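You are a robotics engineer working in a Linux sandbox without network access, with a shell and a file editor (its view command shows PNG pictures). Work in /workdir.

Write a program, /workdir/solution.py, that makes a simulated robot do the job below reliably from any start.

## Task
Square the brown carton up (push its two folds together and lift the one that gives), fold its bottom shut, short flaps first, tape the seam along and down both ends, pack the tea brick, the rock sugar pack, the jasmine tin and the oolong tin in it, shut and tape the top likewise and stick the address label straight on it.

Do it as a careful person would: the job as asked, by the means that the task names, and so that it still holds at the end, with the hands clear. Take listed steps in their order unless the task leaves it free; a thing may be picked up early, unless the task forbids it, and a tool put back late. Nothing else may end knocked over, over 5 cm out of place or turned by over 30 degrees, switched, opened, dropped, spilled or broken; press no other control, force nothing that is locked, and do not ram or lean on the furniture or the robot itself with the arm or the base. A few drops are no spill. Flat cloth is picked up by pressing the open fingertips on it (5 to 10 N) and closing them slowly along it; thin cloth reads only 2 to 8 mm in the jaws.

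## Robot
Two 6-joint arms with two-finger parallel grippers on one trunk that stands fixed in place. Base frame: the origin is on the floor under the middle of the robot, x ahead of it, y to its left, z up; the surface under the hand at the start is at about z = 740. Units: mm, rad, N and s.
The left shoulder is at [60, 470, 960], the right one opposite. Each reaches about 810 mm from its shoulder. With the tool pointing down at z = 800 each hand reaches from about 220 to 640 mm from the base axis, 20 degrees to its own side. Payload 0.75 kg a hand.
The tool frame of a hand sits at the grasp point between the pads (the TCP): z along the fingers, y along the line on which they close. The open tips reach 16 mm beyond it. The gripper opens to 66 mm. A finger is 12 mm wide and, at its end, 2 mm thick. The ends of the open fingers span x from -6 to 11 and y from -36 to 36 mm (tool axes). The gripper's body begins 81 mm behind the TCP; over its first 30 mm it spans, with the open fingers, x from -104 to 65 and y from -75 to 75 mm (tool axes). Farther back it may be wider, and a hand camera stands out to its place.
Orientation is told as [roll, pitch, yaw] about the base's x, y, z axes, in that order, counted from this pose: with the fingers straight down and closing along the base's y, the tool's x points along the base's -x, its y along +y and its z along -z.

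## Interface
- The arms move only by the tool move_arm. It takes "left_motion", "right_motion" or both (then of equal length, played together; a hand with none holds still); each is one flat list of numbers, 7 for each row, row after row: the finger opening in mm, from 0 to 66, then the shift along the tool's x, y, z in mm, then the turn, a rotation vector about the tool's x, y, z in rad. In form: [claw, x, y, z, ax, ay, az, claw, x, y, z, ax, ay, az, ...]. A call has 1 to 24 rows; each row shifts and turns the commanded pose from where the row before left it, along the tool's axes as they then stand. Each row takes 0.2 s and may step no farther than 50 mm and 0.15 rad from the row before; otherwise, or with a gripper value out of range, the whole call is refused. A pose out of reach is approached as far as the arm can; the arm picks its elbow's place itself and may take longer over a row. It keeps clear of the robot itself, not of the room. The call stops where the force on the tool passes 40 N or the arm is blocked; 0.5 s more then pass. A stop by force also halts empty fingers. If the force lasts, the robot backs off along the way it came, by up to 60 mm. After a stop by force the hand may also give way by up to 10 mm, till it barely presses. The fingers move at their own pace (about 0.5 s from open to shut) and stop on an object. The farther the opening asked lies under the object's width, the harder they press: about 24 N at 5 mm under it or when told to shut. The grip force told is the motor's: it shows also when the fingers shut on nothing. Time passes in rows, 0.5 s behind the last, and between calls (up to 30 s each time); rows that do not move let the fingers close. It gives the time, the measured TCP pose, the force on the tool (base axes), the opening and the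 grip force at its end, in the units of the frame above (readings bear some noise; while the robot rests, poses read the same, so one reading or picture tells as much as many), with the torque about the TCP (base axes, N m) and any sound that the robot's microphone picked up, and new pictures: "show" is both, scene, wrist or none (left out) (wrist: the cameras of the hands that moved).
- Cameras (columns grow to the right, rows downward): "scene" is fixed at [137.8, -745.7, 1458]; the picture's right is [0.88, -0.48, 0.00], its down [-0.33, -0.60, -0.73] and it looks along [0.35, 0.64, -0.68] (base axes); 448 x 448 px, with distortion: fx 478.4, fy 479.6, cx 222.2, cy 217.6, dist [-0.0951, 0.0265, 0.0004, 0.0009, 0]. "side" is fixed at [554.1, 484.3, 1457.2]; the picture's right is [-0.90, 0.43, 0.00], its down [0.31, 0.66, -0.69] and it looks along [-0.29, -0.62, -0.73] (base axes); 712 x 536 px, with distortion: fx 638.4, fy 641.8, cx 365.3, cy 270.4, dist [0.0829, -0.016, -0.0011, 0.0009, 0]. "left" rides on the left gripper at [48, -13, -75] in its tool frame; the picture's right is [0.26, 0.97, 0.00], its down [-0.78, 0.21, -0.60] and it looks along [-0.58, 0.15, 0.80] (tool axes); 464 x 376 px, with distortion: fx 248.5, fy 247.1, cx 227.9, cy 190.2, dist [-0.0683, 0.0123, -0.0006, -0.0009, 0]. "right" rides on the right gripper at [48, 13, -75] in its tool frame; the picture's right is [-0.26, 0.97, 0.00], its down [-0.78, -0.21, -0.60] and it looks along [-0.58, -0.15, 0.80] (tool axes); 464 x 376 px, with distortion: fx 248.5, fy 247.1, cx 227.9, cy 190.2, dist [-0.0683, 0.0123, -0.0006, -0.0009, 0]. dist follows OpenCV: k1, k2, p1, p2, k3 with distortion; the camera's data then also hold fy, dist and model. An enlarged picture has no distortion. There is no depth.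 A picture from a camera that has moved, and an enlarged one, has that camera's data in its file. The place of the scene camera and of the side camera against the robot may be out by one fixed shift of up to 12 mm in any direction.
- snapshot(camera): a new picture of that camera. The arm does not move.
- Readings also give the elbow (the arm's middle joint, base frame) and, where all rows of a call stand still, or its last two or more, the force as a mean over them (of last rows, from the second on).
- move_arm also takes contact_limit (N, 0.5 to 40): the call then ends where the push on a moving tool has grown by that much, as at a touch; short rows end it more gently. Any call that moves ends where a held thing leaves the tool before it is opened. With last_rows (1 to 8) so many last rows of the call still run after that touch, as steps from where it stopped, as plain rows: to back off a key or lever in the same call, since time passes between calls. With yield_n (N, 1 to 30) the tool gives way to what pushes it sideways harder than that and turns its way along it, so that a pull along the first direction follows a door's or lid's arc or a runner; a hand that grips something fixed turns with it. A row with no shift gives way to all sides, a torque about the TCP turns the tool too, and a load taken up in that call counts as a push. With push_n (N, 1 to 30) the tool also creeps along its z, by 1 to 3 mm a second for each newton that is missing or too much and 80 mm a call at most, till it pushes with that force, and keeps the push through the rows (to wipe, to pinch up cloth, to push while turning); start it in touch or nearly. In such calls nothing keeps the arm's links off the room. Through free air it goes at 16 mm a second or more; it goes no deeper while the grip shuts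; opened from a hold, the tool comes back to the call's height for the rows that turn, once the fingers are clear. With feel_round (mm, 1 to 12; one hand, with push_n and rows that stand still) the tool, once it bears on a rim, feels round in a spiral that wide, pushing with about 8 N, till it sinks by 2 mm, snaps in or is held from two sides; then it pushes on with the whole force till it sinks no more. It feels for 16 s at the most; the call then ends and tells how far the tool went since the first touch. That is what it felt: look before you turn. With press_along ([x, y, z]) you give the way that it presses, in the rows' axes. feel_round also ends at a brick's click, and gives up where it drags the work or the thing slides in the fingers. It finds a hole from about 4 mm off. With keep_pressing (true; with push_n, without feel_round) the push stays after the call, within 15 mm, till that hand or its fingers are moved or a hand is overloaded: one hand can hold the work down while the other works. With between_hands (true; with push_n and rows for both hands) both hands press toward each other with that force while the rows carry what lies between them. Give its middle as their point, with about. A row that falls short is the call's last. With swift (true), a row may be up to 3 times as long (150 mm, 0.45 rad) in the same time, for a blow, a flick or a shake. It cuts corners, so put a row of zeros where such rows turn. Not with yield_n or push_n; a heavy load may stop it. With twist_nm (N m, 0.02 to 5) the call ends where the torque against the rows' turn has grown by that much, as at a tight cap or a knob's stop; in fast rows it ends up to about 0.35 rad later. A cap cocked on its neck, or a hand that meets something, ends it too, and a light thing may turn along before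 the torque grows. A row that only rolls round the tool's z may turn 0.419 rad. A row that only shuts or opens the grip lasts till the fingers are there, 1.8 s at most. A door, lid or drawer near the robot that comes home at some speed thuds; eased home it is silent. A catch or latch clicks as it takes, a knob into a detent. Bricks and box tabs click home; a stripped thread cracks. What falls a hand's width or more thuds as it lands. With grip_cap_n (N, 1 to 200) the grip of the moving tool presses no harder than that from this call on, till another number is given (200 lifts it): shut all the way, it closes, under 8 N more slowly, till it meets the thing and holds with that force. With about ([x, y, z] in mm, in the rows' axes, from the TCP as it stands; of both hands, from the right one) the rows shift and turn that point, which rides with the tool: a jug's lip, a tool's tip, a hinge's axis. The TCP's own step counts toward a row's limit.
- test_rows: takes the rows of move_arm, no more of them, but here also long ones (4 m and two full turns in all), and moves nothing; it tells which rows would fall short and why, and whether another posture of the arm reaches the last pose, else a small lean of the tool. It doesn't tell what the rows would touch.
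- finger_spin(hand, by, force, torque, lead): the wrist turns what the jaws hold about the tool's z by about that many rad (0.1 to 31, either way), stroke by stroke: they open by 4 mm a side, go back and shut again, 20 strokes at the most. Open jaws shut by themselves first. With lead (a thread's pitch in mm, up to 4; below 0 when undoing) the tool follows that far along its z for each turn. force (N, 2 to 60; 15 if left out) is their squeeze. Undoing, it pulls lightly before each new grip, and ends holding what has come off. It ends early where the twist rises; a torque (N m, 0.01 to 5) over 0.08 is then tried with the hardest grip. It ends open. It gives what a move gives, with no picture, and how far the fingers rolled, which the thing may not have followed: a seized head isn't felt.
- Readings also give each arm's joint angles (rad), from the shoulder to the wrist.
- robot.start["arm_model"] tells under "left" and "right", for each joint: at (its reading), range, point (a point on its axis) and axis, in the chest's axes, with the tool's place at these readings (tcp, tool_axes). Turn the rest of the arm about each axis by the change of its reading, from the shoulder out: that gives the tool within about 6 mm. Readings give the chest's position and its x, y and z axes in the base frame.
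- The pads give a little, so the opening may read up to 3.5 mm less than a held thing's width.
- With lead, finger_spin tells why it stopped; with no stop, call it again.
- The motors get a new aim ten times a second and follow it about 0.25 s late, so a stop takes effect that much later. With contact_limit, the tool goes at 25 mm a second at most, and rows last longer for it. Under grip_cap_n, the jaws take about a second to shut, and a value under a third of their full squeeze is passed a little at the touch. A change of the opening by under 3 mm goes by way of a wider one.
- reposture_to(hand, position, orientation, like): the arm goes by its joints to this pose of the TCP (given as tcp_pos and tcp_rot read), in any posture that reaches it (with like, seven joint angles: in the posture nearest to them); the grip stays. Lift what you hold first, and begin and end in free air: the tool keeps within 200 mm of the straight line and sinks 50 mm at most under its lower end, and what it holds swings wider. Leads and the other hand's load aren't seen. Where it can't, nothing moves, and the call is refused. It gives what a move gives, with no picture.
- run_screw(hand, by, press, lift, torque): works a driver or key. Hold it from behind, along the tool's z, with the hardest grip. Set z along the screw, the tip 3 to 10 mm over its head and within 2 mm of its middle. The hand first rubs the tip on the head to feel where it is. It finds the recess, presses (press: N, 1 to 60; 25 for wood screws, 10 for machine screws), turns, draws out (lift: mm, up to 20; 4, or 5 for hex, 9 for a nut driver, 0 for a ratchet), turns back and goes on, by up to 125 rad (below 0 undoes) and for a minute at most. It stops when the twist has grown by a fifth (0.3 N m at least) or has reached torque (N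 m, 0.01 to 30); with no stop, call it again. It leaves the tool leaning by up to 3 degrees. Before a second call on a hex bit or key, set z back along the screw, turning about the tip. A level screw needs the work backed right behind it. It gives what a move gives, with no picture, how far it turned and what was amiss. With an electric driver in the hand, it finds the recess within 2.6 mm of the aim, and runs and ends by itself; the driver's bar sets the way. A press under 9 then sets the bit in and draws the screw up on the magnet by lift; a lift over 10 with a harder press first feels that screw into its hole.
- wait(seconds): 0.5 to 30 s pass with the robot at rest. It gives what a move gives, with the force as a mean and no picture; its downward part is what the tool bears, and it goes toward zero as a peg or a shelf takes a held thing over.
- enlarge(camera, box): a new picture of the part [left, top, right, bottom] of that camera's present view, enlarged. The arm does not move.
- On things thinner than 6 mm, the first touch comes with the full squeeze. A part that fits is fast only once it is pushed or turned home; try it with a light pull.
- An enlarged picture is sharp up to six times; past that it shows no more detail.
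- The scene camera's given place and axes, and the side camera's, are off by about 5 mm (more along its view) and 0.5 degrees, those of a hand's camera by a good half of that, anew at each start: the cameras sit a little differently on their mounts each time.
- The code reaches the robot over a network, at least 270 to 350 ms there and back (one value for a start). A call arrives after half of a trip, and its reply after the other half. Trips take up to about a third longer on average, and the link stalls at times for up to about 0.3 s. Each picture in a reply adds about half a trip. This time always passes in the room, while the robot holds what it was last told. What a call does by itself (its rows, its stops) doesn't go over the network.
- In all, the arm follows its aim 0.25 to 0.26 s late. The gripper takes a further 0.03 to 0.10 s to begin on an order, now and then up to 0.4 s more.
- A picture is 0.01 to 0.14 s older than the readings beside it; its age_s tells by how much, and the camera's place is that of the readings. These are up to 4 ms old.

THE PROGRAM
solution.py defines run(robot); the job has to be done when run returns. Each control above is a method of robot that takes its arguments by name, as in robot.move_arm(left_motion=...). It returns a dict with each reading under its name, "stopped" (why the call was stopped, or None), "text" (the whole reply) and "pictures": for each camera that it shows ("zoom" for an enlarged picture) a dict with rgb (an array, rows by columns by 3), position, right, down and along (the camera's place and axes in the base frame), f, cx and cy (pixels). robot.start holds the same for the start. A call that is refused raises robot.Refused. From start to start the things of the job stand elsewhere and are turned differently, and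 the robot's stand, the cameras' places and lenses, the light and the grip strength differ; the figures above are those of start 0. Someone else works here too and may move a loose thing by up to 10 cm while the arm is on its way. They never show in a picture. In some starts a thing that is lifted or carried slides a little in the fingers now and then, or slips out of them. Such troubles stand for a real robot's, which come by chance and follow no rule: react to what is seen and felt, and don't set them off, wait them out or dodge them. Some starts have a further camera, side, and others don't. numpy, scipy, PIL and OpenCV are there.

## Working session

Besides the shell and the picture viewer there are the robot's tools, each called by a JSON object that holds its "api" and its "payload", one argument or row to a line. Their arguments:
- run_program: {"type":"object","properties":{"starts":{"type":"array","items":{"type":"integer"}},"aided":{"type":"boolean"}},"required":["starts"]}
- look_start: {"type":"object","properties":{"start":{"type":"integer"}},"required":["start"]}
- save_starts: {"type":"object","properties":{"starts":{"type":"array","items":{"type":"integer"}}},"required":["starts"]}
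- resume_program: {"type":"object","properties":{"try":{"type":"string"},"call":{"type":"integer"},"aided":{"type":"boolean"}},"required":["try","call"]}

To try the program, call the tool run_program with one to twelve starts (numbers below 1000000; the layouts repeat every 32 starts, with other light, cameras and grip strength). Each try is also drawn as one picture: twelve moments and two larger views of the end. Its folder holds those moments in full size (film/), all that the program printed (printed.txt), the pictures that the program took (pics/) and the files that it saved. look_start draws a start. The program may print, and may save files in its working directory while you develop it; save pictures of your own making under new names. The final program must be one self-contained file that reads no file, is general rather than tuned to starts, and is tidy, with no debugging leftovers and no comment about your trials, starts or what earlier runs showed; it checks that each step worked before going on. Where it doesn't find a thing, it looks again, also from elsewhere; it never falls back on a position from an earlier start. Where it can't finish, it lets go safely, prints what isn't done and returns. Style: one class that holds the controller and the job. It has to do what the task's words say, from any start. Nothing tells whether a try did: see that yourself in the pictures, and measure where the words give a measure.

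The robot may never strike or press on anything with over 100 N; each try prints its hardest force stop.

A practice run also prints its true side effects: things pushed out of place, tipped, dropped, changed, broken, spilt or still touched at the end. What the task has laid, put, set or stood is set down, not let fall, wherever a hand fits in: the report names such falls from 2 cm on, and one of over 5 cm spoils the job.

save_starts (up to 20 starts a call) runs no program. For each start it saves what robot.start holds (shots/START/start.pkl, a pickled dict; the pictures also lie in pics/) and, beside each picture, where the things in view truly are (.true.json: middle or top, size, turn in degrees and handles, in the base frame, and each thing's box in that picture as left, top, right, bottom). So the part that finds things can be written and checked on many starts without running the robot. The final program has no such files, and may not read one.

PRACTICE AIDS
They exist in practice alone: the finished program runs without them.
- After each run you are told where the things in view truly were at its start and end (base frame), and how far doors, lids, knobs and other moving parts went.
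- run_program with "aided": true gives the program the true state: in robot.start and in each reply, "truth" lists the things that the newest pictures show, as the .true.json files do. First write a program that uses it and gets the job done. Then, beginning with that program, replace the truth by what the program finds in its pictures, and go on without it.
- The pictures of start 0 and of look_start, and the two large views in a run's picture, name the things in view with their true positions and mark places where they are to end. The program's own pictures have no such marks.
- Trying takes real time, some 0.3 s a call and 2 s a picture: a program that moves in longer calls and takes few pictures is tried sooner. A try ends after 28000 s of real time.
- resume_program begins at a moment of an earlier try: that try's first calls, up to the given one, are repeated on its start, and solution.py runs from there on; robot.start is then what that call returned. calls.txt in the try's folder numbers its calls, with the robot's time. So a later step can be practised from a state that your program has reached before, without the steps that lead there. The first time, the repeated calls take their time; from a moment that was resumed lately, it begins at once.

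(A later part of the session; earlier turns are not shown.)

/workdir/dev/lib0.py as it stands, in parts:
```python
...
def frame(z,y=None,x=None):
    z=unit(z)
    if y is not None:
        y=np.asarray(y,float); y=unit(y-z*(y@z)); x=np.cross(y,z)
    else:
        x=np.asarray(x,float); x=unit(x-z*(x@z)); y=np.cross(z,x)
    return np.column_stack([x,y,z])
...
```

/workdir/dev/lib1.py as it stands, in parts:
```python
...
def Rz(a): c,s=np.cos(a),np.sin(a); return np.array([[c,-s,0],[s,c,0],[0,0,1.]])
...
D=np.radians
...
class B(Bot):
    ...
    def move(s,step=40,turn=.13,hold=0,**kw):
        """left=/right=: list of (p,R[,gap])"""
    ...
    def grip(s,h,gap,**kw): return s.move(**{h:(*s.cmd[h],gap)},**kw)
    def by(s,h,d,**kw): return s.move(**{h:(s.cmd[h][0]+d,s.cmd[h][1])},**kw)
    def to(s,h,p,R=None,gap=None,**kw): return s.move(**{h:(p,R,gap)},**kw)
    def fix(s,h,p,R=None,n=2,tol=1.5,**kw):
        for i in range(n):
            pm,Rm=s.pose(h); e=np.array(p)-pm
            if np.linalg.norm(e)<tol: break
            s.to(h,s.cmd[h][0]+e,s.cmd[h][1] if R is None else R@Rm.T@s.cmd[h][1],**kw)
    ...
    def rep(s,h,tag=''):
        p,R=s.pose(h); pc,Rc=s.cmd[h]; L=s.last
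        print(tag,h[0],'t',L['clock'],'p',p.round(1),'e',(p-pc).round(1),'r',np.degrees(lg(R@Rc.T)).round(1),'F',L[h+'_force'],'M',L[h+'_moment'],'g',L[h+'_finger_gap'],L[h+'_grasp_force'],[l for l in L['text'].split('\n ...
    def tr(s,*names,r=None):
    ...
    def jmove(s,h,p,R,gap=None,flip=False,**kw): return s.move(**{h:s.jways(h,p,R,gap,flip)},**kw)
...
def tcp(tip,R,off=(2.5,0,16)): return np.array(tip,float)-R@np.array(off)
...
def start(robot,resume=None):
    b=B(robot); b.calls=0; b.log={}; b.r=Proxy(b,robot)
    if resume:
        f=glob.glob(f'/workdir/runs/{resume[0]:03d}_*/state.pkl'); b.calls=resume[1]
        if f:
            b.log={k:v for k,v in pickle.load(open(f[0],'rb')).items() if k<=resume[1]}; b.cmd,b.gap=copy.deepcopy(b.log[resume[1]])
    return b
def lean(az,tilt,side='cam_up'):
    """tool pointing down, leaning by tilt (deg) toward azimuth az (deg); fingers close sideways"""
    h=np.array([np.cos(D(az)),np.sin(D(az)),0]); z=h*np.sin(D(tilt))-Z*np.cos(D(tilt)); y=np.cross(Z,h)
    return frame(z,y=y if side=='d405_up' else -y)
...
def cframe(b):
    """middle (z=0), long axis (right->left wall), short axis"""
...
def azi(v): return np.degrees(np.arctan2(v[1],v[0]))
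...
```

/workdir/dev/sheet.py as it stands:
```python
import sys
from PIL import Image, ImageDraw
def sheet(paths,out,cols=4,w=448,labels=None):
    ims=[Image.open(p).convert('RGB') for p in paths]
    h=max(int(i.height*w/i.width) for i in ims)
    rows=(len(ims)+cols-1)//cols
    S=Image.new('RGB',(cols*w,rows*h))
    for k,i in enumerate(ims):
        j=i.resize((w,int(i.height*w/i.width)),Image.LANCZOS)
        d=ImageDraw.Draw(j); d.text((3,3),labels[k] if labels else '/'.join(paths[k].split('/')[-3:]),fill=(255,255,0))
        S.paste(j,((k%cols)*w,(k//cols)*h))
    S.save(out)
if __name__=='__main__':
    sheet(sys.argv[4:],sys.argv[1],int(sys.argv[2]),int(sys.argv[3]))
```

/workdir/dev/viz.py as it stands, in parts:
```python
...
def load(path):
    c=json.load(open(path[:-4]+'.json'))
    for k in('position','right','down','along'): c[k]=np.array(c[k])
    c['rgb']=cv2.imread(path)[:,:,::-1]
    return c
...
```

{"api": "resume_program", "payload": {
  "try": "024_start7",
  "call": 82,
  "aided": true
}}

```text
start 7: the program ran to its end; ended at 230 s after 24 calls; force stops 0; side effects: parcel back bottom is still touched; parcel front bottom is still touched; picture: runs/026_start7/film.png
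truly, at the start (base frame, mm): brown carton middle [420.0, -190.0, 742.0], turned -90.0 degrees; tea brick middle [449.0, 41.0, 753.0], turned 155.0 degrees; brown carton inside top [375.0, -190.0, 823.0], turned -90.0 degrees; rock sugar pack middle [527.0, 179.0, 758.0], turned -177.0 degrees; jasmine tin middle [410.0, 151.0, 760.0], turned 84.0 degrees; oolong tin middle [618.0, -65.0, 760.0], turned -180.0 degrees; address label middle [583.0, 60.0, 815.0], turned -90.0 degrees; brown carton front bottom flap middle [329.0, -190.0, 742.0], turned to 0.0 degrees (shut 90.0, open 0.0); brown carton left bottom flap middle [333.0, -160.0, 748.0], turned to 0.0 degrees (shut 90.0, open 0.0); brown carton back bottom flap middle [329.0, -350.0, 751.0], turned to 0.0 degrees (shut 90.0, open 0.0); brown carton left wall middle [420.0, -160.0, 748.0], turned to 2.0 degrees (shut 90.0, open 0.0); brown carton back wall middle [420.0, -350.0, 751.0], turned to 178.0 degrees (shut 90.0, open 0.0); brown carton right bottom flap middle [333.0, -380.0, 745.0], turned to -0.0 degrees (shut 90.0, open 0.0); brown carton right wall middle [420.0, -380.0, 745.0], turned to 2.0 degrees (shut 90.0, open 0.0); brown carton left top flap middle [507.0, -160.0, 748.0], turned to 0.0 degrees (shut 90.0, open 0.0); brown carton front top flap middle [511.0, -190.0, 742.0], turned to 0.0 degrees (shut 90.0, open 0.0)
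truly, at the end (base frame, mm): brown carton middle [451.0, -163.0, 871.0], turned -22.0 degrees; tea brick middle [451.0, 45.0, 753.0], turned 157.0 degrees; rock sugar pack middle [527.0, 179.0, 758.0], turned -177.0 degrees; jasmine tin middle [410.0, 151.0, 760.0], turned 84.0 degrees; oolong tin middle [641.0, -73.0, 760.0], turned -177.0 degrees; address label middle [583.0, 60.0, 815.0], turned -90.0 degrees; brown carton front bottom flap middle [451.0, -162.0, 963.0], turned to 1.9 degrees (shut 90.0, open 0.0); brown carton back bottom flap middle [512.0, -13.0, 963.0], turned to 2.4 degrees (shut 90.0, open 0.0); brown carton back wall middle [513.0, -12.0, 871.0], turned to 90.3 degrees (shut 90.0, open 0.0); brown carton right bottom flap middle [561.0, -120.0, 949.0], turned to 39.9 degrees (shut 90.0, open 0.0); brown carton left bottom flap middle [401.0, -54.0, 951.0], turned to 36.2 degrees (shut 90.0, open 0.0); brown carton right wall middle [585.0, -130.0, 871.0], turned to 89.7 degrees (shut 90.0, open 0.0); brown carton left wall middle [378.0, -45.0, 871.0], turned to 89.7 degrees (shut 90.0, open 0.0); brown carton front top flap middle [451.0, -162.0, 780.0], turned to 1.5 degrees (shut 90.0, open 0.0); brown carton back top flap middle [513.0, -12.0, 780.0], turned to 0.6 degrees (shut 90.0, open 0.0); brown carton right top flap middle [585.0, -130.0, 784.0], turned to 0.2 degrees (shut 90.0, open 0.0)
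truly, parts that move: brown carton front bottom flap turns from 90 (shut) to 0 (open) degrees: 0 at the start, -2.3 to 3.1 on the way, 1.9 at the end; brown carton left bottom flap turns from 90 (shut) to 0 (open) degrees: 0 at the start, 0 to 41.8 on the way, 36.2 at the end; brown carton back bottom flap turns from 90 (shut) to 0 (open) degrees: 0 at the start, -1.5 to 3.1 on the way, 2.4 at the end; brown carton left wall turns from 90 (shut) to 0 (open) degrees: 2 at the start, 2 to 89.8 on the way, 89.7 at the end; brown carton back wall turns from 90 (shut) to 0 (open) degrees: 178 at the start, 90.2 to 178 on the way, 90.3 at the end; brown carton right bottom flap turns from 90 (shut) to 0 (open) degrees: -0 at the start, -0 to 40 on the way, 39.9 at the end; brown carton right wall turns from 90 (shut) to 0 (open) degrees: 2 at the start, 2 to 89.8 on the way, 89.7 at the end; brown carton left top flap turns from 90 (shut) to 0 (open) degrees: 0 at the start, 0 to 1 on the way, 1 at the end
   carton ([320.0, -193.0, 871.0], -91.0, 90) BB=-1.5 BT=-0.8 BW=93.6 FB=-1.5 FT=2.1 LB=36.3 LW=86.4 RB=39.9 RW=86.4
[ 402. -200.    0.] [0.03 1.   0.  ] [ 1.   -0.03  0.  ]
 r t 201.6 p [ 325.4 -196.3  993.9] e [2.3 0.3 3.3] r [ 0.5 -0.5  0.1] F [0.9, 0.8, 5.6] M [0.04, 0.08, 0.06] g 2.2 33.4 
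   carton ([326.0, -193.0, 871.0], -92.0, 90) BB=-1.4 BW=93.6 FB=-1 FT=1.2 LB=36.3 LT=1 LW=86.4 RB=39.9 RW=86.4
   carton ([415.0, -187.0, 882.0], 0.0, 92) BB=-1.4 BW=94.8 FB=-2.1 FT=1.2 LB=36.2 LT=1 LW=85.2 RB=39.9 RW=85.2
   carton ([420.0, -184.0, 871.0], 0.0, 90) BB=-1.4 BW=94.7 FB=-0.6 FT=1.1 LB=36.1 LW=85.3 RB=39.9 RW=85.3
[ 427. -102.    0.] [-1.    0.01  0.  ] [ 0.01  1.   -0.  ]
0 [-4.2, 3.9, -1.3] [-4.3, -1.7, -0.3] [ 0.  3. -1.] [-1. -1. -1.]   carton ([420.0, -184.0, 871.0], 0.0, 90) BB=-1.4 BW=94.7 FB=-0.6 FT=1.1 LB=36.1 LW=85.3 RB=39.9 RW=85.3
15 [-4.7, 13.1, 1.1] [-5.6, -11.2, 1.4] [19. 19.  1.] [  9. -17.   0.]   carton ([430.0, -181.0, 871.0], -7.0, 90) BB=3.1 BT=0.6 BW=90.2 FB=3 FT=1.1 LB=36.2 LW=89.8 RB=40 RW=89.8
30 [-3.7, 21.8, 4.7] [-7.9, -18.3, 8.1] [40. 34.  6.] [ 20. -31.   6.]   carton ([441.0, -179.0, 871.0], -11.0, 90) BB=3.1 BT=0.6 BW=90.2 FB=3 FT=1.1 LB=36.2 LW=89.8 RB=40 RW=89.8
45 [-2.9, 26.6, 8.7] [-9.6, -24.2, 15.2] [63. 51. 15.] [ 27. -36.  14.]   carton ([447.0, -171.0, 871.0], -17.0, 90) BB=3.1 BW=90.2 FB=3.1 FT=1.3 LB=36.2 LW=89.8 RB=40 RW=89.8
STOP in row 3 (left hand): the arm was blocked (hand on something o 
HALT
```

```bash
cd /workdir && cat > dev/e1.py <<'E'
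import sys; sys.path.insert(0,'/workdir/dev')
from lib1 import *
@guarded
def run(robot):
    b=start(robot,(24,82))
    b.move(left=(b.cmd['left'][0]+[-40,180,60],),right=(b.cmd['right'][0]+[0,-70,10],)); b.r.snapshot(camera='scene'); b.tr('carton')
    c,a,n=cframe(b)
    R=frame(-Z,y=n); p=c-n*78.5+Z*990
    b.by('right',[0,0,100]); b.jmove('right',p+Z*60,R,50); b.fix('right',p+Z*60,n=1); b.by('right',-Z*60,step=20); b.grip('right',0,show='scene')
    b.by('right',Z*18); Q=Rz(D(15)); R2=Q@frame(-Z,y=X); p2=np.array([370,-135,990.])-Q@X*78.5
    b.to('right',p2+Z*18,R2); b.fix('right',p2+Z*12,n=1); b.by('right',-Z*12); b.grip('right',40); b.by('right',Z*60,show='scene'); b.tr('carton')
    c,e,n=cframe(b); print(c,e)
    def pose(s,al,r,ln,out=0):
        R=lean(azi(e)-180*(s>0),ln,'d405_up'); al=D(al)
        tip=c+Z*918+s*e*(110+out-r*np.sin(al))+Z*r*np.cos(al)+3*(s*e*(np.cos(al)-1)+Z*np.sin(al))
        return tcp(tip,R),R
    b.by('right',[0,-150,0])
    b.jmove('left',*pose(1,0,60,50,30),0); b.jmove('right',*pose(-1,0,60,50,30),0); b.r.snapshot(camera='scene')
    def both(a,r,ln,out=0,**k):
        b.move(left=pose(1,a,r,ln,out),right=pose(-1,a,r,ln,out),step=8,**k); L=b.last
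        print(a,L['left_force'],L['right_force'],(b.pose('left')[0]-b.cmd['left'][0]).round(),(b.pose('right')[0]-b.cmd['right'][0]).round(),end=''); b.tr('carton')
    for a,r,ln in((45,55,45),(70,50,45),(90,42,42),(115,42,38),(90,42,42),(50,50,45),(15,50,45),(70,45,45),(110,42,38),(135,46,33),(150,55,28)): both(a,r,ln,**({'show':'scene'} if a==150 else {}))
    for a,r,ln in((120,42,35),(80,42,42),(40,50,45)): both(a,r,ln,**({'show':'scene'} if a==40 else {}))
E
cp dev/e1.py solution.py
```

```text
(no output)
```

{"api": "resume_program", "payload": {
  "try": "024_start7",
  "call": 82,
  "aided": true
}}

```text
start 7: the program ran to its end; ended at 244 s after 32 calls; force stops 0; side effects: none; picture: runs/027_start7/film.png
truly, at the start (base frame, mm): brown carton middle [420.0, -190.0, 742.0], turned -90.0 degrees; tea brick middle [449.0, 41.0, 753.0], turned 155.0 degrees; brown carton inside top [375.0, -190.0, 823.0], turned -90.0 degrees; rock sugar pack middle [527.0, 179.0, 758.0], turned -177.0 degrees; jasmine tin middle [410.0, 151.0, 760.0], turned 84.0 degrees; oolong tin middle [618.0, -65.0, 760.0], turned -180.0 degrees; address label middle [583.0, 60.0, 815.0], turned -90.0 degrees; brown carton front bottom flap middle [329.0, -190.0, 742.0], turned to 0.0 degrees (shut 90.0, open 0.0); brown carton left bottom flap middle [333.0, -160.0, 748.0], turned to 0.0 degrees (shut 90.0, open 0.0); brown carton back bottom flap middle [329.0, -350.0, 751.0], turned to 0.0 degrees (shut 90.0, open 0.0); brown carton left wall middle [420.0, -160.0, 748.0], turned to 2.0 degrees (shut 90.0, open 0.0); brown carton back wall middle [420.0, -350.0, 751.0], turned to 178.0 degrees (shut 90.0, open 0.0); brown carton right bottom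 flap middle [333.0, -380.0, 745.0], turned to -0.0 degrees (shut 90.0, open 0.0); brown carton right wall middle [420.0, -380.0, 745.0], turned to 2.0 degrees (shut 90.0, open 0.0); brown carton left top flap middle [507.0, -160.0, 748.0], turned to 0.0 degrees (shut 90.0, open 0.0); brown carton front top flap middle [511.0, -190.0, 742.0], turned to 0.0 degrees (shut 90.0, open 0.0)
truly, at the end (base frame, mm): brown carton middle [299.0, -149.0, 871.0], turned -76.0 degrees; tea brick middle [449.0, 41.0, 753.0], turned 155.0 degrees; brown carton inside top [378.0, -129.0, 916.0], turned -76.0 degrees; rock sugar pack middle [527.0, 179.0, 758.0], turned -177.0 degrees; jasmine tin middle [410.0, 151.0, 760.0], turned 84.0 degrees; oolong tin middle [618.0, -65.0, 760.0], turned -180.0 degrees; address label middle [583.0, 60.0, 815.0], turned -90.0 degrees; brown carton right bottom flap middle [398.0, -202.0, 929.0], turned to 75.2 degrees (shut 90.0, open 0.0); brown carton left bottom flap middle [360.0, -61.0, 930.0], turned to 72.7 degrees (shut 90.0, open 0.0); brown carton right wall middle [407.0, -240.0, 871.0], turned to 87.6 degrees (shut 90.0, open 0.0); brown carton left wall middle [352.0, -23.0, 871.0], turned to 87.6 degrees (shut 90.0, open 0.0); brown carton front bottom flap middle [298.0, -149.0, 963.0], turned to -1.4 degrees (shut 90.0, open 0.0); brown carton back bottom flap middle [460.0, -115.0, 963.0], turned to -1.5 degrees (shut 90.0, open 0.0); brown carton back wall middle [459.0, -115.0, 871.0], turned to 92.4 degrees (shut 90.0, open 0.0); brown carton right top flap middle [407.0, -240.0, 784.0], turned to -0.0 degrees (shut 90.0, open 0.0); brown carton front top flap middle [300.0, -149.0, 780.0], turned to 0.7 degrees (shut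 90.0, open 0.0)
truly, parts that move: brown carton front bottom flap turns from 90 (shut) to 0 (open) degrees: 0 at the start, -2.4 to 0 on the way, -1.4 at the end; brown carton left bottom flap turns from 90 (shut) to 0 (open) degrees: 0 at the start, 0 to 136.1 on the way, 72.7 at the end; brown carton back bottom flap turns from 90 (shut) to 0 (open) degrees: 0 at the start, -3.2 to 0 on the way, -1.5 at the end; brown carton left wall turns from 90 (shut) to 0 (open) degrees: 2 at the start, 2 to 87.6 on the way, 87.6 at the end; brown carton back wall turns from 90 (shut) to 0 (open) degrees: 178 at the start, 92.4 to 178 on the way, 92.4 at the end; brown carton right bottom flap turns from 90 (shut) to 0 (open) degrees: -0 at the start, -0 to 139.4 on the way, 75.2 at the end; brown carton right wall turns from 90 (shut) to 0 (open) degrees: 2 at the start, 2 to 87.6 on the way, 87.6 at the end; brown carton left top flap turns from 90 (shut) to 0 (open) degrees: 0 at the start, 0 to 1 on the way, 1 at the end
94.2 FB=-1.3 FT=0.8 LB=36.2 LW=85.8 RB=39.9 RW=85.8
[ 378.  -133.5    0. ] [-0.25  0.97  0.  ]
45 [-2.6, 6.1, -1.1] [2.4, -0.7, 0.4] [ 4.  6. -1.] [ 4. -2.  1.]   carton ([297.0, -146.0, 871.0], -76.0, 90) BB=-1.4 BT=0.7 BW=94.3 FB=-1.3 LB=42.4 LW=85.7 RB=44.9 RW=85.7
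70 [-3.0, 4.4, 4.9] [0.0, -2.2, 7.0] [4. 4. 7.] [ 6. -1. 10.]   carton ([298.0, -146.0, 871.0], -76.0, 90) BB=-3.2 BT=1.3 BW=94 FB=-2.3 LB=59.1 LW=86 RB=63.8 RW=86
90 [-1.4, 4.0, 5.3] [0.0, 0.2, 10.7] [ 6.  0. 11.] [ 4.  6. 15.]   carton ([299.0, -146.0, 871.0], -76.0, 90) BB=-2.7 BT=1.7 BW=92.9 FB=-1.5 LB=72.2 LW=87.1 RB=77.4 RW=87.1
115 [-0.7, 2.7, 4.6] [0.1, 1.2, 5.6] [ 5.  0. 11.] [ 3.  5. 10.]   carton ([298.0, -147.0, 871.0], -76.0, 90) BB=-1.5 BT=0.7 BW=92.4 FB=-1.5 LB=93.2 LW=87.6 RB=107.7 RW=87.6
90 [3.1, -4.2, 1.7] [0.4, 1.5, 1.3] [ 1. -2. -4.] [ 1.  4. -1.]   carton ([298.0, -147.0, 871.0], -76.0, 90) BB=-1.5 BT=0.7 BW=92.4 FB=-1.5 LB=89.4 LW=87.6 RB=97.7 RW=87.6
50 [3.1, -4.5, -0.1] [1.3, 0.3, -1.8] [ -0.  -2. -10.] [-1.  2. -9.]   carton ([297.0, -148.0, 871.0], -76.0, 90) BB=-1.5 BW=92.9 FB=-1.5 LB=58.6 LW=87.1 RB=65.7 RW=87.1
15 [3.1, -5.5, -0.5] [0.1, 0.5, -3.5] [ -2.  -2. -10.] [-2.  3. -7.]   carton ([297.0, -148.0, 871.0], -76.0, 90) BB=-1.5 BW=92.9 FB=-1.5 LB=48.9 LW=87.1 RB=55.6 RW=87.1
70 [-3.1, 5.8, 1.2] [-0.6, -2.7, 3.3] [ 2.  6. -0.] [ 6. -3.  5.]   carton ([299.0, -148.0, 871.0], -76.0, 90) BB=-1.5 BT=0.9 BW=93 FB=-1.5 LB=64.7 LW=87 RB=68.8 RW=87
110 [-1.4, 4.2, 3.1] [0.2, 0.8, 5.3] [6. 2. 8.] [4. 5. 9.]   carton ([299.0, -148.0, 871.0], -76.0, 90) BB=-1.5 BT=1 BW=92.4 FB=-1.5 LB=92.4 LW=87.6 RB=104 RW=87.6
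135 [-2.0, 2.5, 3.8] [-0.4, 1.7, 4.4] [ 3. -0.  8.] [2. 7. 8.]   carton ([299.0, -148.0, 871.0], -76.0, 90) BB=-1.5 BT=0.9 BW=92.4 FB=-1.5 LB=117.3 LW=87.6 RB=127.2 RW=87.6
150 [-1.7, 3.3, 1.8] [-1.7, 0.7, 10.8] [ 1. -1.  6.] [ 1.  9. 10.]   carton ([299.0, -148.0, 871.0], -76.0, 90) BB=-1.5 BW=92.4 FB=-1.5 LB=136.1 LT=1 LW=87.6 RB=139.4 RW=87.6
120 [2.7, -6.0, -0.1] [0.5, 2.2, -0.1] [-3. -3. -7.] [-3.  6. -6.]   carton ([299.0, -148.0, 871.0], -76.0, 90) BB=-1.5 BW=92.5 FB=-1.5 LB=117.4 LT=1 LW=87.5 RB=127.5 RW=87.5
80 [2.8, -6.5, 0.2] [1.7, 1.1, -0.6] [-3. -2. -9.] [-1.  3. -7.]   carton ([299.0, -148.0, 871.0], -76.0, 90) BB=-1.5 BW=92.4 FB=-1.4 LB=87.2 LT=1 LW=87.6 RB=96.6 RW=87.6
40 [2.8, -5.5, -0.9] [-0.2, -0.2, -2.2] [ -2.  -2. -10.] [ -2.   2. -10.]   carton ([299.0, -149.0, 871.0], -76.0, 90) BB=-1.5 BW=92.4 FB=-1.4 FT=0.7 LB=72.7 LW=87.6 RB=75.2 RW=87.6
```

```bash
cd /workdir && tail -2 runs/027_start7/calls.txt && cat > dev/e1.py <<'E'
import sys; sys.path.insert(0,'/workdir/dev')
from lib1 import *
@guarded
def run(robot):
    b=start(robot,(27,114))
    b.move(left=(b.cmd['left'][0]+[-60,180,80],),right=(b.cmd['right'][0]+[20,-70,30],)); b.r.snapshot(camera='scene'); b.tr('carton')
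    c,a,n=cframe(b)
    R=frame(-Z,y=n); p=c-n*78.5+Z*990
    b.by('right',[0,0,100]); b.jmove('right',p+Z*60,R,50); b.fix('right',p+Z*60,n=1); b.by('right',-Z*60,step=20); b.grip('right',0,show='scene')
    e=Rz(D(14))@Y
    b.by('right',Z*18); R2=frame(-Z,y=e); p2=np.array([385,-125,990.])-e*78.5
    b.to('right',p2+Z*18,R2); b.fix('right',p2+Z*12,n=1); b.by('right',-Z*12); b.grip('right',40); b.by('right',Z*60,show='scene'); b.tr('carton')
    c,a,n=cframe(b); e=n if n[1]>0 else -n; print(c,a,n)
    def pose(s,al,r,ln,out=0):
        R=lean(azi(e)-180*(s>0),ln,'d405_up'); al=D(al)
        tip=c+Z*922+s*e*(80+out-r*np.sin(al))+Z*r*np.cos(al)+3*(s*e*(np.cos(al)-1)+Z*np.sin(al))
        return tcp(tip,R),R
    b.by('right',[0,-100,0])
    b.jmove('left',*pose(1,0,62,55,40),0); b.jmove('right',*pose(-1,0,62,55,40),0); b.r.snapshot(camera='scene')
    def both(a,r,ln,out=0,**k):
        b.move(left=pose(1,a,r,ln,out),right=pose(-1,a,r,ln,out),step=8,**k); L=b.last
        print(a,L['left_force'],L['right_force'],(b.pose('left')[0]-b.cmd['left'][0]).round(),(b.pose('right')[0]-b.cmd['right'][0]).round(),end=''); b.tr('carton')
    for al in(15,30,45,60,75,90,100): both(al,62,55,**({'show':'scene'} if al in(45,100) else {}))
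E
cp dev/e1.py solution.py
```

```text
113 242.0 s move_arm
114 243.8 s move_arm
```

{"api": "resume_program", "payload": {
  "try": "027_start7",
  "call": 114,
  "aided": true
}}

```text
start 7: the program ran to its end; ended at 289 s after 24 calls; force stops 0; side effects: parcel back bottom is still touched; parcel front bottom is still touched; picture: runs/028_start7/film.png
truly, at the start (base frame, mm): brown carton middle [420.0, -190.0, 742.0], turned -90.0 degrees; tea brick middle [449.0, 41.0, 753.0], turned 155.0 degrees; brown carton inside top [375.0, -190.0, 823.0], turned -90.0 degrees; rock sugar pack middle [527.0, 179.0, 758.0], turned -177.0 degrees; jasmine tin middle [410.0, 151.0, 760.0], turned 84.0 degrees; oolong tin middle [618.0, -65.0, 760.0], turned -180.0 degrees; address label middle [583.0, 60.0, 815.0], turned -90.0 degrees; brown carton front bottom flap middle [329.0, -190.0, 742.0], turned to 0.0 degrees (shut 90.0, open 0.0); brown carton left bottom flap middle [333.0, -160.0, 748.0], turned to 0.0 degrees (shut 90.0, open 0.0); brown carton back bottom flap middle [329.0, -350.0, 751.0], turned to 0.0 degrees (shut 90.0, open 0.0); brown carton left wall middle [420.0, -160.0, 748.0], turned to 2.0 degrees (shut 90.0, open 0.0); brown carton back wall middle [420.0, -350.0, 751.0], turned to 178.0 degrees (shut 90.0, open 0.0); brown carton right bottom flap middle [333.0, -380.0, 745.0], turned to -0.0 degrees (shut 90.0, open 0.0); brown carton right wall middle [420.0, -380.0, 745.0], turned to 2.0 degrees (shut 90.0, open 0.0); brown carton left top flap middle [507.0, -160.0, 748.0], turned to 0.0 degrees (shut 90.0, open 0.0); brown carton front top flap middle [511.0, -190.0, 742.0], turned to 0.0 degrees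 (shut 90.0, open 0.0)
truly, at the end (base frame, mm): brown carton middle [456.0, -205.0, 871.0], turned -2.0 degrees; tea brick middle [449.0, 41.0, 753.0], turned 155.0 degrees; brown carton inside top [459.0, -123.0, 916.0], turned -2.0 degrees; rock sugar pack middle [527.0, 179.0, 758.0], turned -177.0 degrees; jasmine tin middle [410.0, 151.0, 760.0], turned 84.0 degrees; oolong tin middle [618.0, -65.0, 760.0], turned -180.0 degrees; address label middle [583.0, 60.0, 815.0], turned -90.0 degrees; brown carton front bottom flap middle [456.0, -198.0, 962.0], turned to 9.2 degrees (shut 90.0, open 0.0); brown carton back bottom flap middle [462.0, -48.0, 962.0], turned to 10.1 degrees (shut 90.0, open 0.0); brown carton right bottom flap middle [532.0, -126.0, 928.0], turned to 75.6 degrees (shut 90.0, open 0.0); brown carton back wall middle [462.0, -41.0, 871.0], turned to 90.2 degrees (shut 90.0, open 0.0); brown carton left bottom flap middle [387.0, -120.0, 929.0], turned to 74.2 degrees (shut 90.0, open 0.0); brown carton right wall middle [571.0, -127.0, 871.0], turned to 89.8 degrees (shut 90.0, open 0.0); brown carton left wall middle [347.0, -118.0, 871.0], turned to 89.8 degrees (shut 90.0, open 0.0); brown carton front top flap middle [456.0, -198.0, 780.0], turned to 8.1 degrees (shut 90.0, open 0.0); brown carton back top flap middle [462.0, -39.0, 780.0], turned to -2.6 degrees (shut 90.0, open 0.0)
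truly, parts that move: brown carton front bottom flap turns from 90 (shut) to 0 (open) degrees: 0 at the start, -2.4 to 9.2 on the way, 9.2 at the end; brown carton left bottom flap turns from 90 (shut) to 0 (open) degrees: 0 at the start, 0 to 136.1 on the way, 74.2 at the end; brown carton back bottom flap turns from 90 (shut) to 0 (open) degrees: 0 at the start, -3.2 to 10.1 on the way, 10.1 at the end; brown carton left wall turns from 90 (shut) to 0 (open) degrees: 2 at the start, 2 to 89.8 on the way, 89.8 at the end; brown carton back wall turns from 90 (shut) to 0 (open) degrees: 178 at the start, 90.2 to 178 on the way, 90.2 at the end; brown carton right bottom flap turns from 90 (shut) to 0 (open) degrees: -0 at the start, -0 to 139.4 on the way, 75.6 at the end; brown carton right wall turns from 90 (shut) to 0 (open) degrees: 2 at the start, 2 to 89.8 on the way, 89.8 at the end; brown carton left top flap turns from 90 (shut) to 0 (open) degrees: 0 at the start, 0 to 1 on the way, 1 at the end
   carton ([299.0, -149.0, 871.0], -76.0, 90) BB=-1.5 BT=0.9 BW=92.4 FB=-1.4 LB=72.7 LW=87.6 RB=75.2 RW=87.6
   carton ([414.0, -196.0, 871.0], 14.0, 90) BB=-1.4 BW=92.5 LB=72.6 LT=1 LW=87.5 RB=74.9 RW=87.5
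[ 397.5 -115.5    0. ] [ 0.97  0.24 -0.  ] [ 0.24 -0.97  0.  ]
15 [-7.0, 14.8, 0.2] [0.6, -10.1, 5.1] [ 7. 10. -1.] [ 11. -14.   2.]   carton ([419.0, -196.0, 871.0], 11.0, 90) BB=9.2 BT=1 BW=90.2 FB=8.2 FT=1.4 LB=72.7 LW=89.8 RB=75.1 RW=89.8
30 [-10.2, 25.5, 6.6] [-1.0, -20.4, 10.0] [19. 20.  3.] [ 24. -34.   6.]   carton ([430.0, -201.0, 871.0], 9.0, 90) BB=9.5 BW=90.2 FB=8.7 FT=5.8 LB=73 LW=89.8 RB=75.2 RW=89.8
45 [-10.8, 32.4, 11.8] [-3.4, -30.7, 16.9] [37. 31. 12.] [ 38. -49.  14.]   carton ([440.0, -203.0, 870.0], 5.0, 90) BB=9.7 BT=-1.1 BW=90.2 FB=9.1 FT=10.7 LB=73.3 LW=89.8 RB=75.2 RW=89.8
60 [-6.7, 13.2, 6.8] [-0.2, -8.0, 8.6] [48. 40. 25.] [ 48. -60.  26.]   carton ([448.0, -204.0, 871.0], 3.0, 90) BB=9.5 BT=-1.1 BW=90.2 FB=8.6 FT=3.7 LB=73.4 LW=89.8 RB=75.3 RW=89.8
75 [-9.0, 17.4, 12.4] [-2.0, -14.9, 14.4] [58. 44. 39.] [ 59. -70.  32.]   carton ([454.0, -205.0, 871.0], 1.0, 90) BB=9.8 BT=-1.8 BW=90.2 FB=9 FT=5.7 LB=73.6 LW=89.8 RB=75.3 RW=89.8
90 [-6.6, 18.5, 16.0] [-1.3, -16.8, 16.9] [66. 47. 51.] [ 64. -74.  36.]   carton ([456.0, -205.0, 871.0], -2.0, 90) BB=9.9 BT=-2.4 BW=90.2 FB=9.1 FT=7.6 LB=73.9 LW=89.8 RB=75.5 RW=89.8
100 [-5.2, 17.2, 17.8] [-2.0, -17.2, 18.3] [70. 47. 57.] [ 66. -75.  38.]   carton ([456.0, -205.0, 871.0], -2.0, 90) BB=10.1 BT=-2.6 BW=90.2 FB=9.2 FT=8.1 LB=74.1 LW=89.8 RB=75.6 RW=89.8
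```

```bash
cd /workdir && cat > dev/e1.py <<'E'
import sys; sys.path.insert(0,'/workdir/dev')
from lib1 import *
@guarded
def run(robot):
    b=start(robot,(27,114))
    b.move(left=(b.cmd['left'][0]+[-60,180,80],),right=(b.cmd['right'][0]+[20,-70,30],)); b.r.snapshot(camera='scene')
    c,a,n=cframe(b)
    R=frame(-Z,y=n); p=c-n*78.5+Z*990
    b.by('right',[0,0,100]); b.jmove('right',p+Z*60,R,50); b.fix('right',p+Z*60,n=1); b.by('right',-Z*60,step=20); b.grip('right',0,show='scene')
    e=Rz(D(65))@X
    b.by('right',Z*18); R2=frame(-Z,y=e); p2=np.array([385,-135,990.])-e*78.5
    b.to('right',p2+Z*18,R2); b.fix('right',p2+Z*12,n=1); b.by('right',-Z*12); b.grip('right',40); b.by('right',Z*60,show='scene'); b.tr('carton')
    c,a,n=cframe(b); print(c,a,n)
    R=frame(-Z,x=n); p=c-n*38
    b.jmove('right',p+Z*1050,R,66); print(b.last['right_joint angles']); b.to('right',p+Z*990); b.fix('right',p+Z*990,n=1); b.by('right',-Z*72,step=12,show='both'); b.rep('right'); b.tr('carton')
    def pose(h,s,al,r,ln,az,out=0):
        R=lean(az,ln,'d405_up'); al=D(al)
        tip=c+Z*922+s*n*(80+out-r*np.sin(al))+Z*r*np.cos(al)+3*(s*n*(np.cos(al)-1)+Z*np.sin(al))
        return tcp(tip,R),R
    def one(h,*A,**k):
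        b.to(h,*pose(h,*A),step=8,**k); L=b.last
        print(A[1],L['left_force'],L['right_force'],(b.pose(h)[0]-b.cmd[h][0]).round(),end=''); b.tr('carton')
    b.jmove('left',*pose('left',1,0,62,60,-95,40),0); b.r.snapshot(camera='scene')
    for al in(15,30,45,60,75): one('left',1,al,60,60,-95)
    b.by('right',Z*130,show='scene'); b.tr('carton')
    for al in(90,100): one('left',1,al,60,60,-95)
    b.by('right',-n*100); b.jmove('right',*pose('right',-1,0,62,55,azi(n),40),0)
    for al in(15,30,45,60,75,90,100): one('right',-1,al,60,55,azi(n))
    b.r.snapshot(camera='scene')
    b.move(left=pose('left',1,20,60,60,-95),right=pose('right',-1,20,60,55,azi(n)),step=15,show='scene'); b.tr('carton')
E
cp dev/e1.py solution.py
```

```text
(no output)
```

{"api": "resume_program", "payload": {
  "try": "027_start7",
  "call": 114,
  "aided": true
}}

```text
start 7: the program ran to its end; ended at 311 s after 37 calls; force stops 1, the hardest at 40 N; side effects: parcel back bottom is still touched; parcel front bottom is still touched; picture: runs/029_start7/film.png
truly, at the start (base frame, mm): brown carton middle [420.0, -190.0, 742.0], turned -90.0 degrees; tea brick middle [449.0, 41.0, 753.0], turned 155.0 degrees; brown carton inside top [375.0, -190.0, 823.0], turned -90.0 degrees; rock sugar pack middle [527.0, 179.0, 758.0], turned -177.0 degrees; jasmine tin middle [410.0, 151.0, 760.0], turned 84.0 degrees; oolong tin middle [618.0, -65.0, 760.0], turned -180.0 degrees; address label middle [583.0, 60.0, 815.0], turned -90.0 degrees; brown carton front bottom flap middle [329.0, -190.0, 742.0], turned to 0.0 degrees (shut 90.0, open 0.0); brown carton left bottom flap middle [333.0, -160.0, 748.0], turned to 0.0 degrees (shut 90.0, open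 0.0); brown carton back bottom flap middle [329.0, -350.0, 751.0], turned to 0.0 degrees (shut 90.0, open 0.0); brown carton left wall middle [420.0, -160.0, 748.0], turned to 2.0 degrees (shut 90.0, open 0.0); brown carton back wall middle [420.0, -350.0, 751.0], turned to 178.0 degrees (shut 90.0, open 0.0); brown carton right bottom flap middle [333.0, -380.0, 745.0], turned to -0.0 degrees (shut 90.0, open 0.0); brown carton right wall middle [420.0, -380.0, 745.0], turned to 2.0 degrees (shut 90.0, open 0.0); brown carton left top flap middle [507.0, -160.0, 748.0], turned to 0.0 degrees (shut 90.0, open 0.0); brown carton front top flap middle [511.0, -190.0, 742.0], turned to 0.0 degrees (shut 90.0, open 0.0)
truly, at the end (base frame, mm): brown carton middle [354.0, -220.0, 871.0], turned -39.0 degrees; tea brick middle [449.0, 41.0, 753.0], turned 155.0 degrees; rock sugar pack middle [527.0, 179.0, 758.0], turned -177.0 degrees; oolong tin middle [618.0, -65.0, 760.0], turned -180.0 degrees; address label middle [583.0, 60.0, 815.0], turned -90.0 degrees; brown carton back bottom flap middle [456.0, -93.0, 962.0], turned to 1.5 degrees (shut 90.0, open 0.0); brown carton back wall middle [457.0, -93.0, 871.0], turned to 89.9 degrees (shut 90.0, open 0.0); brown carton front bottom flap middle [358.0, -215.0, 962.0], turned to 8.7 degrees (shut 90.0, open 0.0); brown carton left bottom flap middle [349.0, -110.0, 930.0], turned to 72.7 degrees (shut 90.0, open 0.0); brown carton right bottom flap middle [462.0, -202.0, 928.0], turned to 75.2 degrees (shut 90.0, open 0.0); brown carton left wall middle [318.0, -86.0, 871.0], turned to 90.1 degrees (shut 90.0, open 0.0); brown carton back top flap middle [453.0, -98.0, 780.0], turned to 8.2 degrees (shut 90.0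, open 0.0); brown carton right wall middle [492.0, -227.0, 871.0], turned to 90.1 degrees (shut 90.0, open 0.0); brown carton left top flap middle [318.0, -87.0, 784.0], turned to 0.5 degrees (shut 90.0, open 0.0); brown carton right top flap middle [492.0, -227.0, 784.0], turned to 0.7 degrees (shut 90.0, open 0.0); brown carton front top flap middle [353.0, -222.0, 780.0], turned to -1.7 degrees (shut 90.0, open 0.0)
truly, parts that move: brown carton front bottom flap turns from 90 (shut) to 0 (open) degrees: 0 at the start, -2.2 to 9.9 on the way, 8.7 at the end; brown carton left bottom flap turns from 90 (shut) to 0 (open) degrees: 0 at the start, 0 to 98 on the way, 72.7 at the end; brown carton back bottom flap turns from 90 (shut) to 0 (open) degrees: 0 at the start, -1.5 to 10.6 on the way, 1.5 at the end; brown carton left wall turns from 90 (shut) to 0 (open) degrees: 2 at the start, 2 to 92.2 on the way, 90.1 at the end; brown carton back wall turns from 90 (shut) to 0 (open) degrees: 178 at the start, 87.8 to 178 on the way, 89.9 at the end; brown carton right bottom flap turns from 90 (shut) to 0 (open) degrees: -0 at the start, -0 to 106.2 on the way, 75.2 at the end; brown carton right wall turns from 90 (shut) to 0 (open) degrees: 2 at the start, 2 to 92.2 on the way, 90.1 at the end; brown carton left top flap turns from 90 (shut) to 0 (open) degrees: 0 at the start, 0 to 1 on the way, 0.5 at the end
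   carton ([357.0, -206.0, 871.0], -25.0, 90) BB=-1.4 BT=1.2 BW=92.6 LB=72.6 LT=1 LW=87.4 RB=74.9 RW=87.4
[ 395. -134.    0.] [-0.9   0.43  0.  ] [ 0.43  0.9  -0.  ]
[0.759, 0.279, 0.0, 1.232, -0.002, 1.634, 2.766]
 r t 277.2 p [ 382.3 -167.3  918.9] e [4.7 2.5 6.4] r [ 0.4 -0.8  0. ] F [1.0, -1.1, 3.6] M [0.01, 0.05, 0.02] g 65.9 0.0 
   carton ([354.0, -204.0, 871.0], -26.0, 90) BB=-1.4 BT=1.2 BW=92.4 LB=97.5 LW=87.6 RB=102.8 RW=87.6
15 [-4.3, 6.6, 0.9] [0.7, -1.5, 4.2] [ 7.  8. -1.]   carton ([353.0, -205.0, 871.0], -26.0, 90) BB=5.8 BT=1.1 BW=92.4 FT=0.6 LB=98 LW=87.6 RB=103.8 RW=87.6
30 [-3.1, 8.6, 1.3] [0.8, -2.2, 3.2] [14. 11.  4.]   carton ([350.0, -208.0, 871.0], -28.0, 90) BB=9.6 BT=0.8 BW=92.3 FT=0.9 LB=97.9 LW=87.7 RB=104.2 RW=87.7
45 [-2.6, 8.1, 2.1] [0.6, -2.9, 3.4] [17. 11.  6.]   carton ([343.0, -215.0, 871.0], -32.0, 90) BB=10.6 BW=90.4 FT=1.8 LB=97.1 LW=89.6 RB=104.8 RW=89.6
60 [-2.2, 7.2, 4.7] [-0.9, -2.1, 2.8] [20. 13.  8.]   carton ([334.0, -222.0, 871.0], -35.0, 90) BB=9.1 BT=-0.7 BW=88.8 FT=2.4 LB=95.6 LW=91.2 RB=105.4 RW=91.2
75 [0.8, 4.9, 3.7] [-1.1, -2.7, 3.6] [19. 11.  8.]   carton ([322.0, -229.0, 871.0], -39.0, 90) BB=5.5 BT=-1.2 BW=87.8 FT=2.7 LB=92.6 LW=92.2 RB=106.2 RW=92.2
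   carton ([307.0, -243.0, 871.0], -35.0, 90) BB=1.7 BT=-1.2 BW=91.1 LB=72.7 LT=1 LW=88.9 RB=75.2 RW=88.9
90 [1.1, 0.3, 2.0] [0.3, -0.6, -2.2] [6. 2. 5.]   carton ([306.0, -244.0, 871.0], -35.0, 90) BB=1.5 BT=-1.1 BW=91.3 LB=72.6 LT=1 LW=88.7 RB=75.1 RW=88.7
100 [1.0, -0.5, 2.0] [0.0, -0.3, -1.8] [5. 1. 5.]   carton ([305.0, -245.0, 871.0], -35.0, 90) BB=1.5 BT=-1 BW=91.4 LB=72.6 LT=1 LW=88.6 RB=75.1 RW=88.6
15 [0.0, 4.0, 2.0] [-6.2, -6.2, 8.5] [ 3. -3.  7.]   carton ([334.0, -255.0, 871.0], -34.0, 90) BB=1.4 BT=4 BW=89.9 FB=9.2 LB=72.7 LT=1 LW=90.1 RB=75.1 RW=90.1
30 [2.3, 7.0, 1.3] [-7.5, -10.4, 14.4] [ 5. -4. 13.]   carton ([341.0, -244.0, 871.0], -36.0, 90) BB=1.4 BT=9 BW=89.9 FB=9.4 LB=72.8 LT=1 LW=90.1 RB=75.2 RW=90.1
45 [4.6, 6.6, 1.0] [-9.0, -12.5, 19.4] [ 8. -5. 22.]   carton ([348.0, -233.0, 870.0], -37.0, 91) BB=1.4 BT=15.3 BW=89.9 FB=9.6 LB=73 LT=1 LW=90.1 RB=75.3 RW=90.1
60 [5.3, 7.8, 1.8] [-16.7, -20.0, 29.7] [10. -5. 35.]   carton ([351.0, -226.0, 871.0], -38.0, 91) BB=1.9 BT=18.4 BW=89.9 FB=9.9 LB=73.2 LT=0.7 LW=90.1 RB=75.5 RW=90.1
STOP in row 2 (right hand): the force on the tool passed its limit  
HALT
```

```bash
cd /workdir && ls runs/029_start7/pics runs/029_start7/film && python dev/sheet.py tmp/s.png 3 520 $(ls runs/029_start7/pics/*_scene.png | tail -5) $(ls runs/029_start7/pics/*_right.png | tail -1)
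```

```text
runs/029_start7/film:
00_242s.png
01_244s.png
02_246s.png
03_260s.png
04_269s.png
05_277s.png
06_277s.png
07_280s.png
08_290s.png
09_306s.png
10_310s.png
11_311s.png

runs/029_start7/pics:
151_scene.json
151_scene.png
153_scene.json
153_scene.png
159_scene.json
159_scene.png
165_scene.json
165_scene.png
169_right.json
169_right.png
169_scene.json
169_scene.png
171_scene.json
171_scene.png
177_scene.json
177_scene.png
189_scene.json
189_scene.png
```

View /workdir/tmp/s.png

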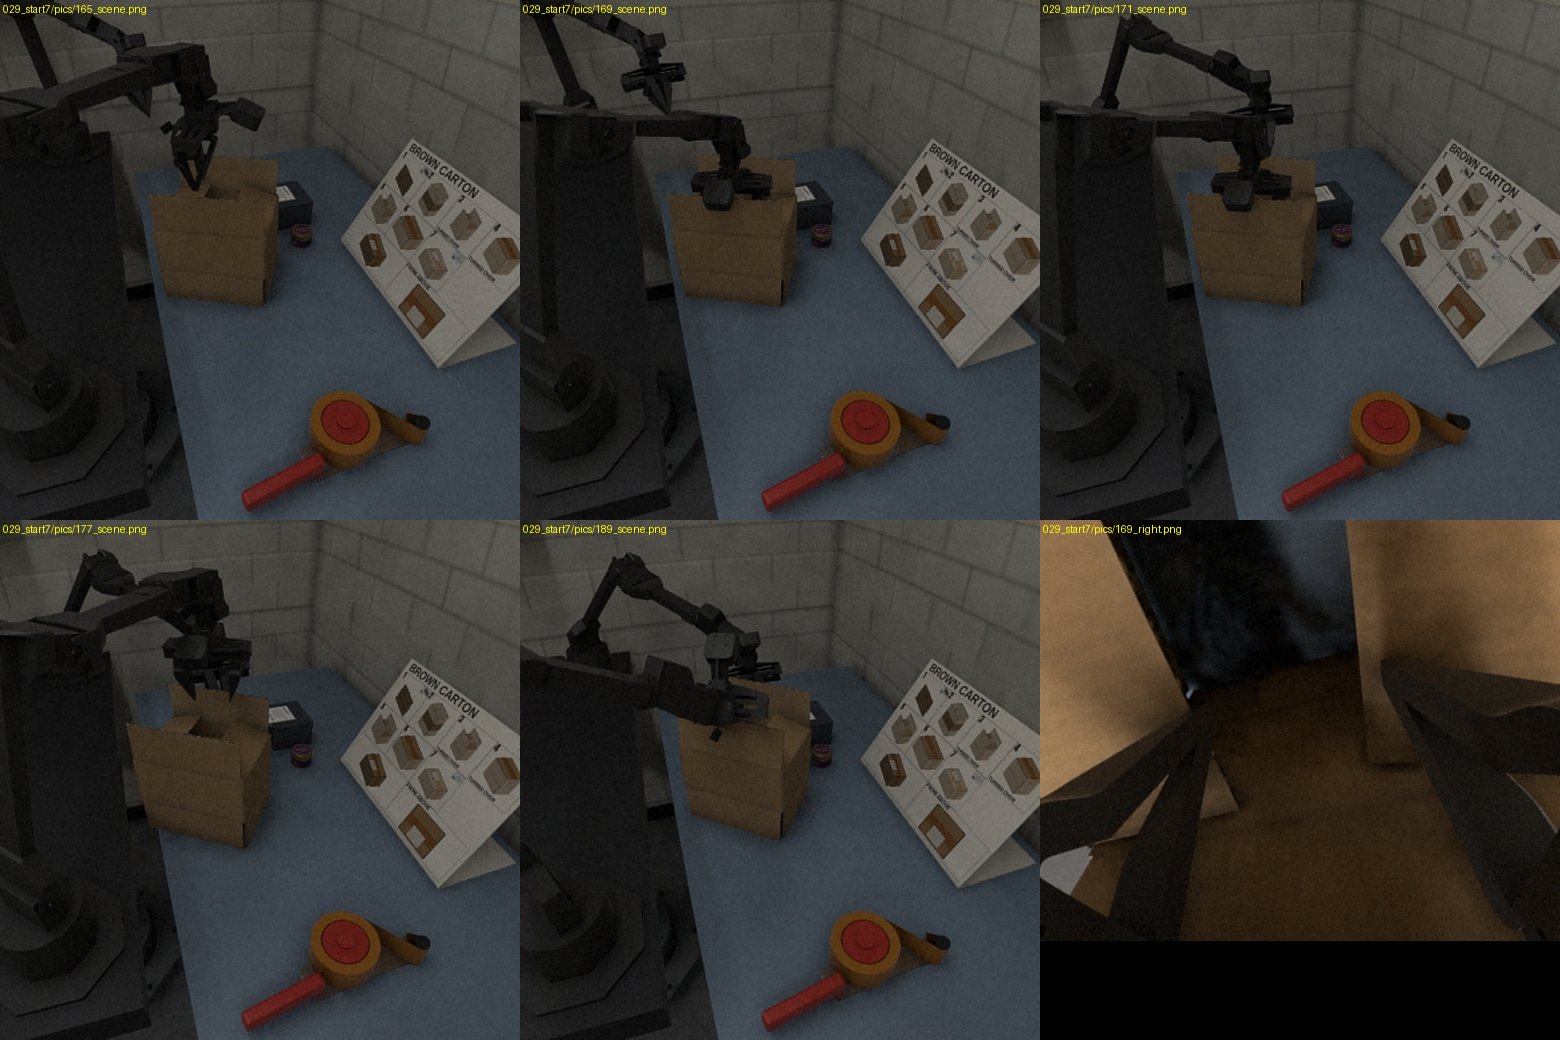

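```bash
cd /workdir && sed -n '115,135p' runs/029_start7/calls.txt | tr '\n' ';' && python - <<'E'
import pickle,numpy as np
np.set_printoptions(precision=0,suppress=True)
L=pickle.load(open('/workdir/runs/029_start7/state.pkl','rb'))
for k in range(124,136): print(k,L[k][0]['right'][0],L[k][0]['left'][0],L[k][1])
E
```

```text
115 246.0 s move_arm;116 246.4 s snapshot;117 248.0 s move_arm;118 253.8 s move_arm;119 255.7 s move_arm;120 256.8 s move_arm;121 258.3 s move_arm;122 259.7 s move_arm;123 261.0 s move_arm;124 263.3 s move_arm;125 264.4 s move_arm;126 265.5 s move_arm;127 267.6 s move_arm;128 268.9 s move_arm;129 272.8 s move_arm;130 274.0 s move_arm;131 275.2 s move_arm;132 277.2 s move_arm;133 279.7 s move_arm;134 280.2 s snapshot;135 282.7 s move_arm;124 [ 352. -206. 1008.] [ 296.  130. 1051.] {'left': 0, 'right': 0}
125 [ 350. -210. 1008.] [ 296.  130. 1051.] {'left': 0, 'right': 0}
126 [ 350. -210.  996.] [ 296.  130. 1051.] {'left': 0, 'right': 0}
127 [ 350. -210.  996.] [ 296.  130. 1051.] {'left': 0, 'right': 40}
128 [ 350. -210. 1056.] [ 296.  130. 1051.] {'left': 0, 'right': 40}
129 [ 379. -168. 1050.] [ 296.  130. 1051.] {'left': 0, 'right': 66}
130 [ 379. -168.  990.] [ 296.  130. 1051.] {'left': 0, 'right': 66}
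131 [ 378. -170.  984.] [ 296.  130. 1051.] {'left': 0, 'right': 66}
132 [ 378. -170.  912.] [ 296.  130. 1051.] {'left': 0, 'right': 66}
133 [ 378. -170.  912.] [448. -13. 994.] {'left': 0, 'right': 66}
134 [ 378. -170.  912.] [448. -13. 994.] {'left': 0, 'right': 66}
135 [ 378. -170.  912.] [424. -63. 991.] {'left': 0, 'right': 66}
```

```bash
cd /workdir && cat > dev/e1.py <<'E'
import sys; sys.path.insert(0,'/workdir/dev')
from lib1 import *
@guarded
def run(robot):
    b=start(robot,(29,132)); b.r.snapshot(camera='scene'); b.last=b.by('right',-Z*26,step=10)
    b.r.snapshot(camera='scene'); b.rep('right'); b.tr('carton')
    c,a,n=cframe(b)
    def pose(h,s,al,r,ln,az,out=0):
        R=lean(az,ln,'d405_up'); al=D(al)
        tip=c+Z*922+s*n*(80+out-r*np.sin(al))+Z*r*np.cos(al)+3*(s*n*(np.cos(al)-1)+Z*np.sin(al))
        return tcp(tip,R),R
    def one(h,*A,**k):
        b.to(h,*pose(h,*A),step=8,**k); L=b.last
        print(b.calls,A[1],L['left_force'],L['right_force'],(b.pose('left')[0]-b.cmd['left'][0]).round(),(b.pose('right')[0]-b.cmd['right'][0]).round(),end=''); b.tr('carton')
    b.jmove('left',*pose('left',1,0,70,60,-95,40),0); b.r.snapshot(camera='scene')
    for al,r in((0,70),(15,68),(30,64),(45,60),(60,56)): one('left',1,al,r,60,-95)
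    b.r.snapshot(camera='scene')
    b.by('right',Z*20)
    for al in(75,90,105): one('left',1,al,56,60,-95)
    b.by('right',Z*130,show='scene'); b.tr('carton')
E
cp dev/e1.py solution.py
```

```text
(no output)
```

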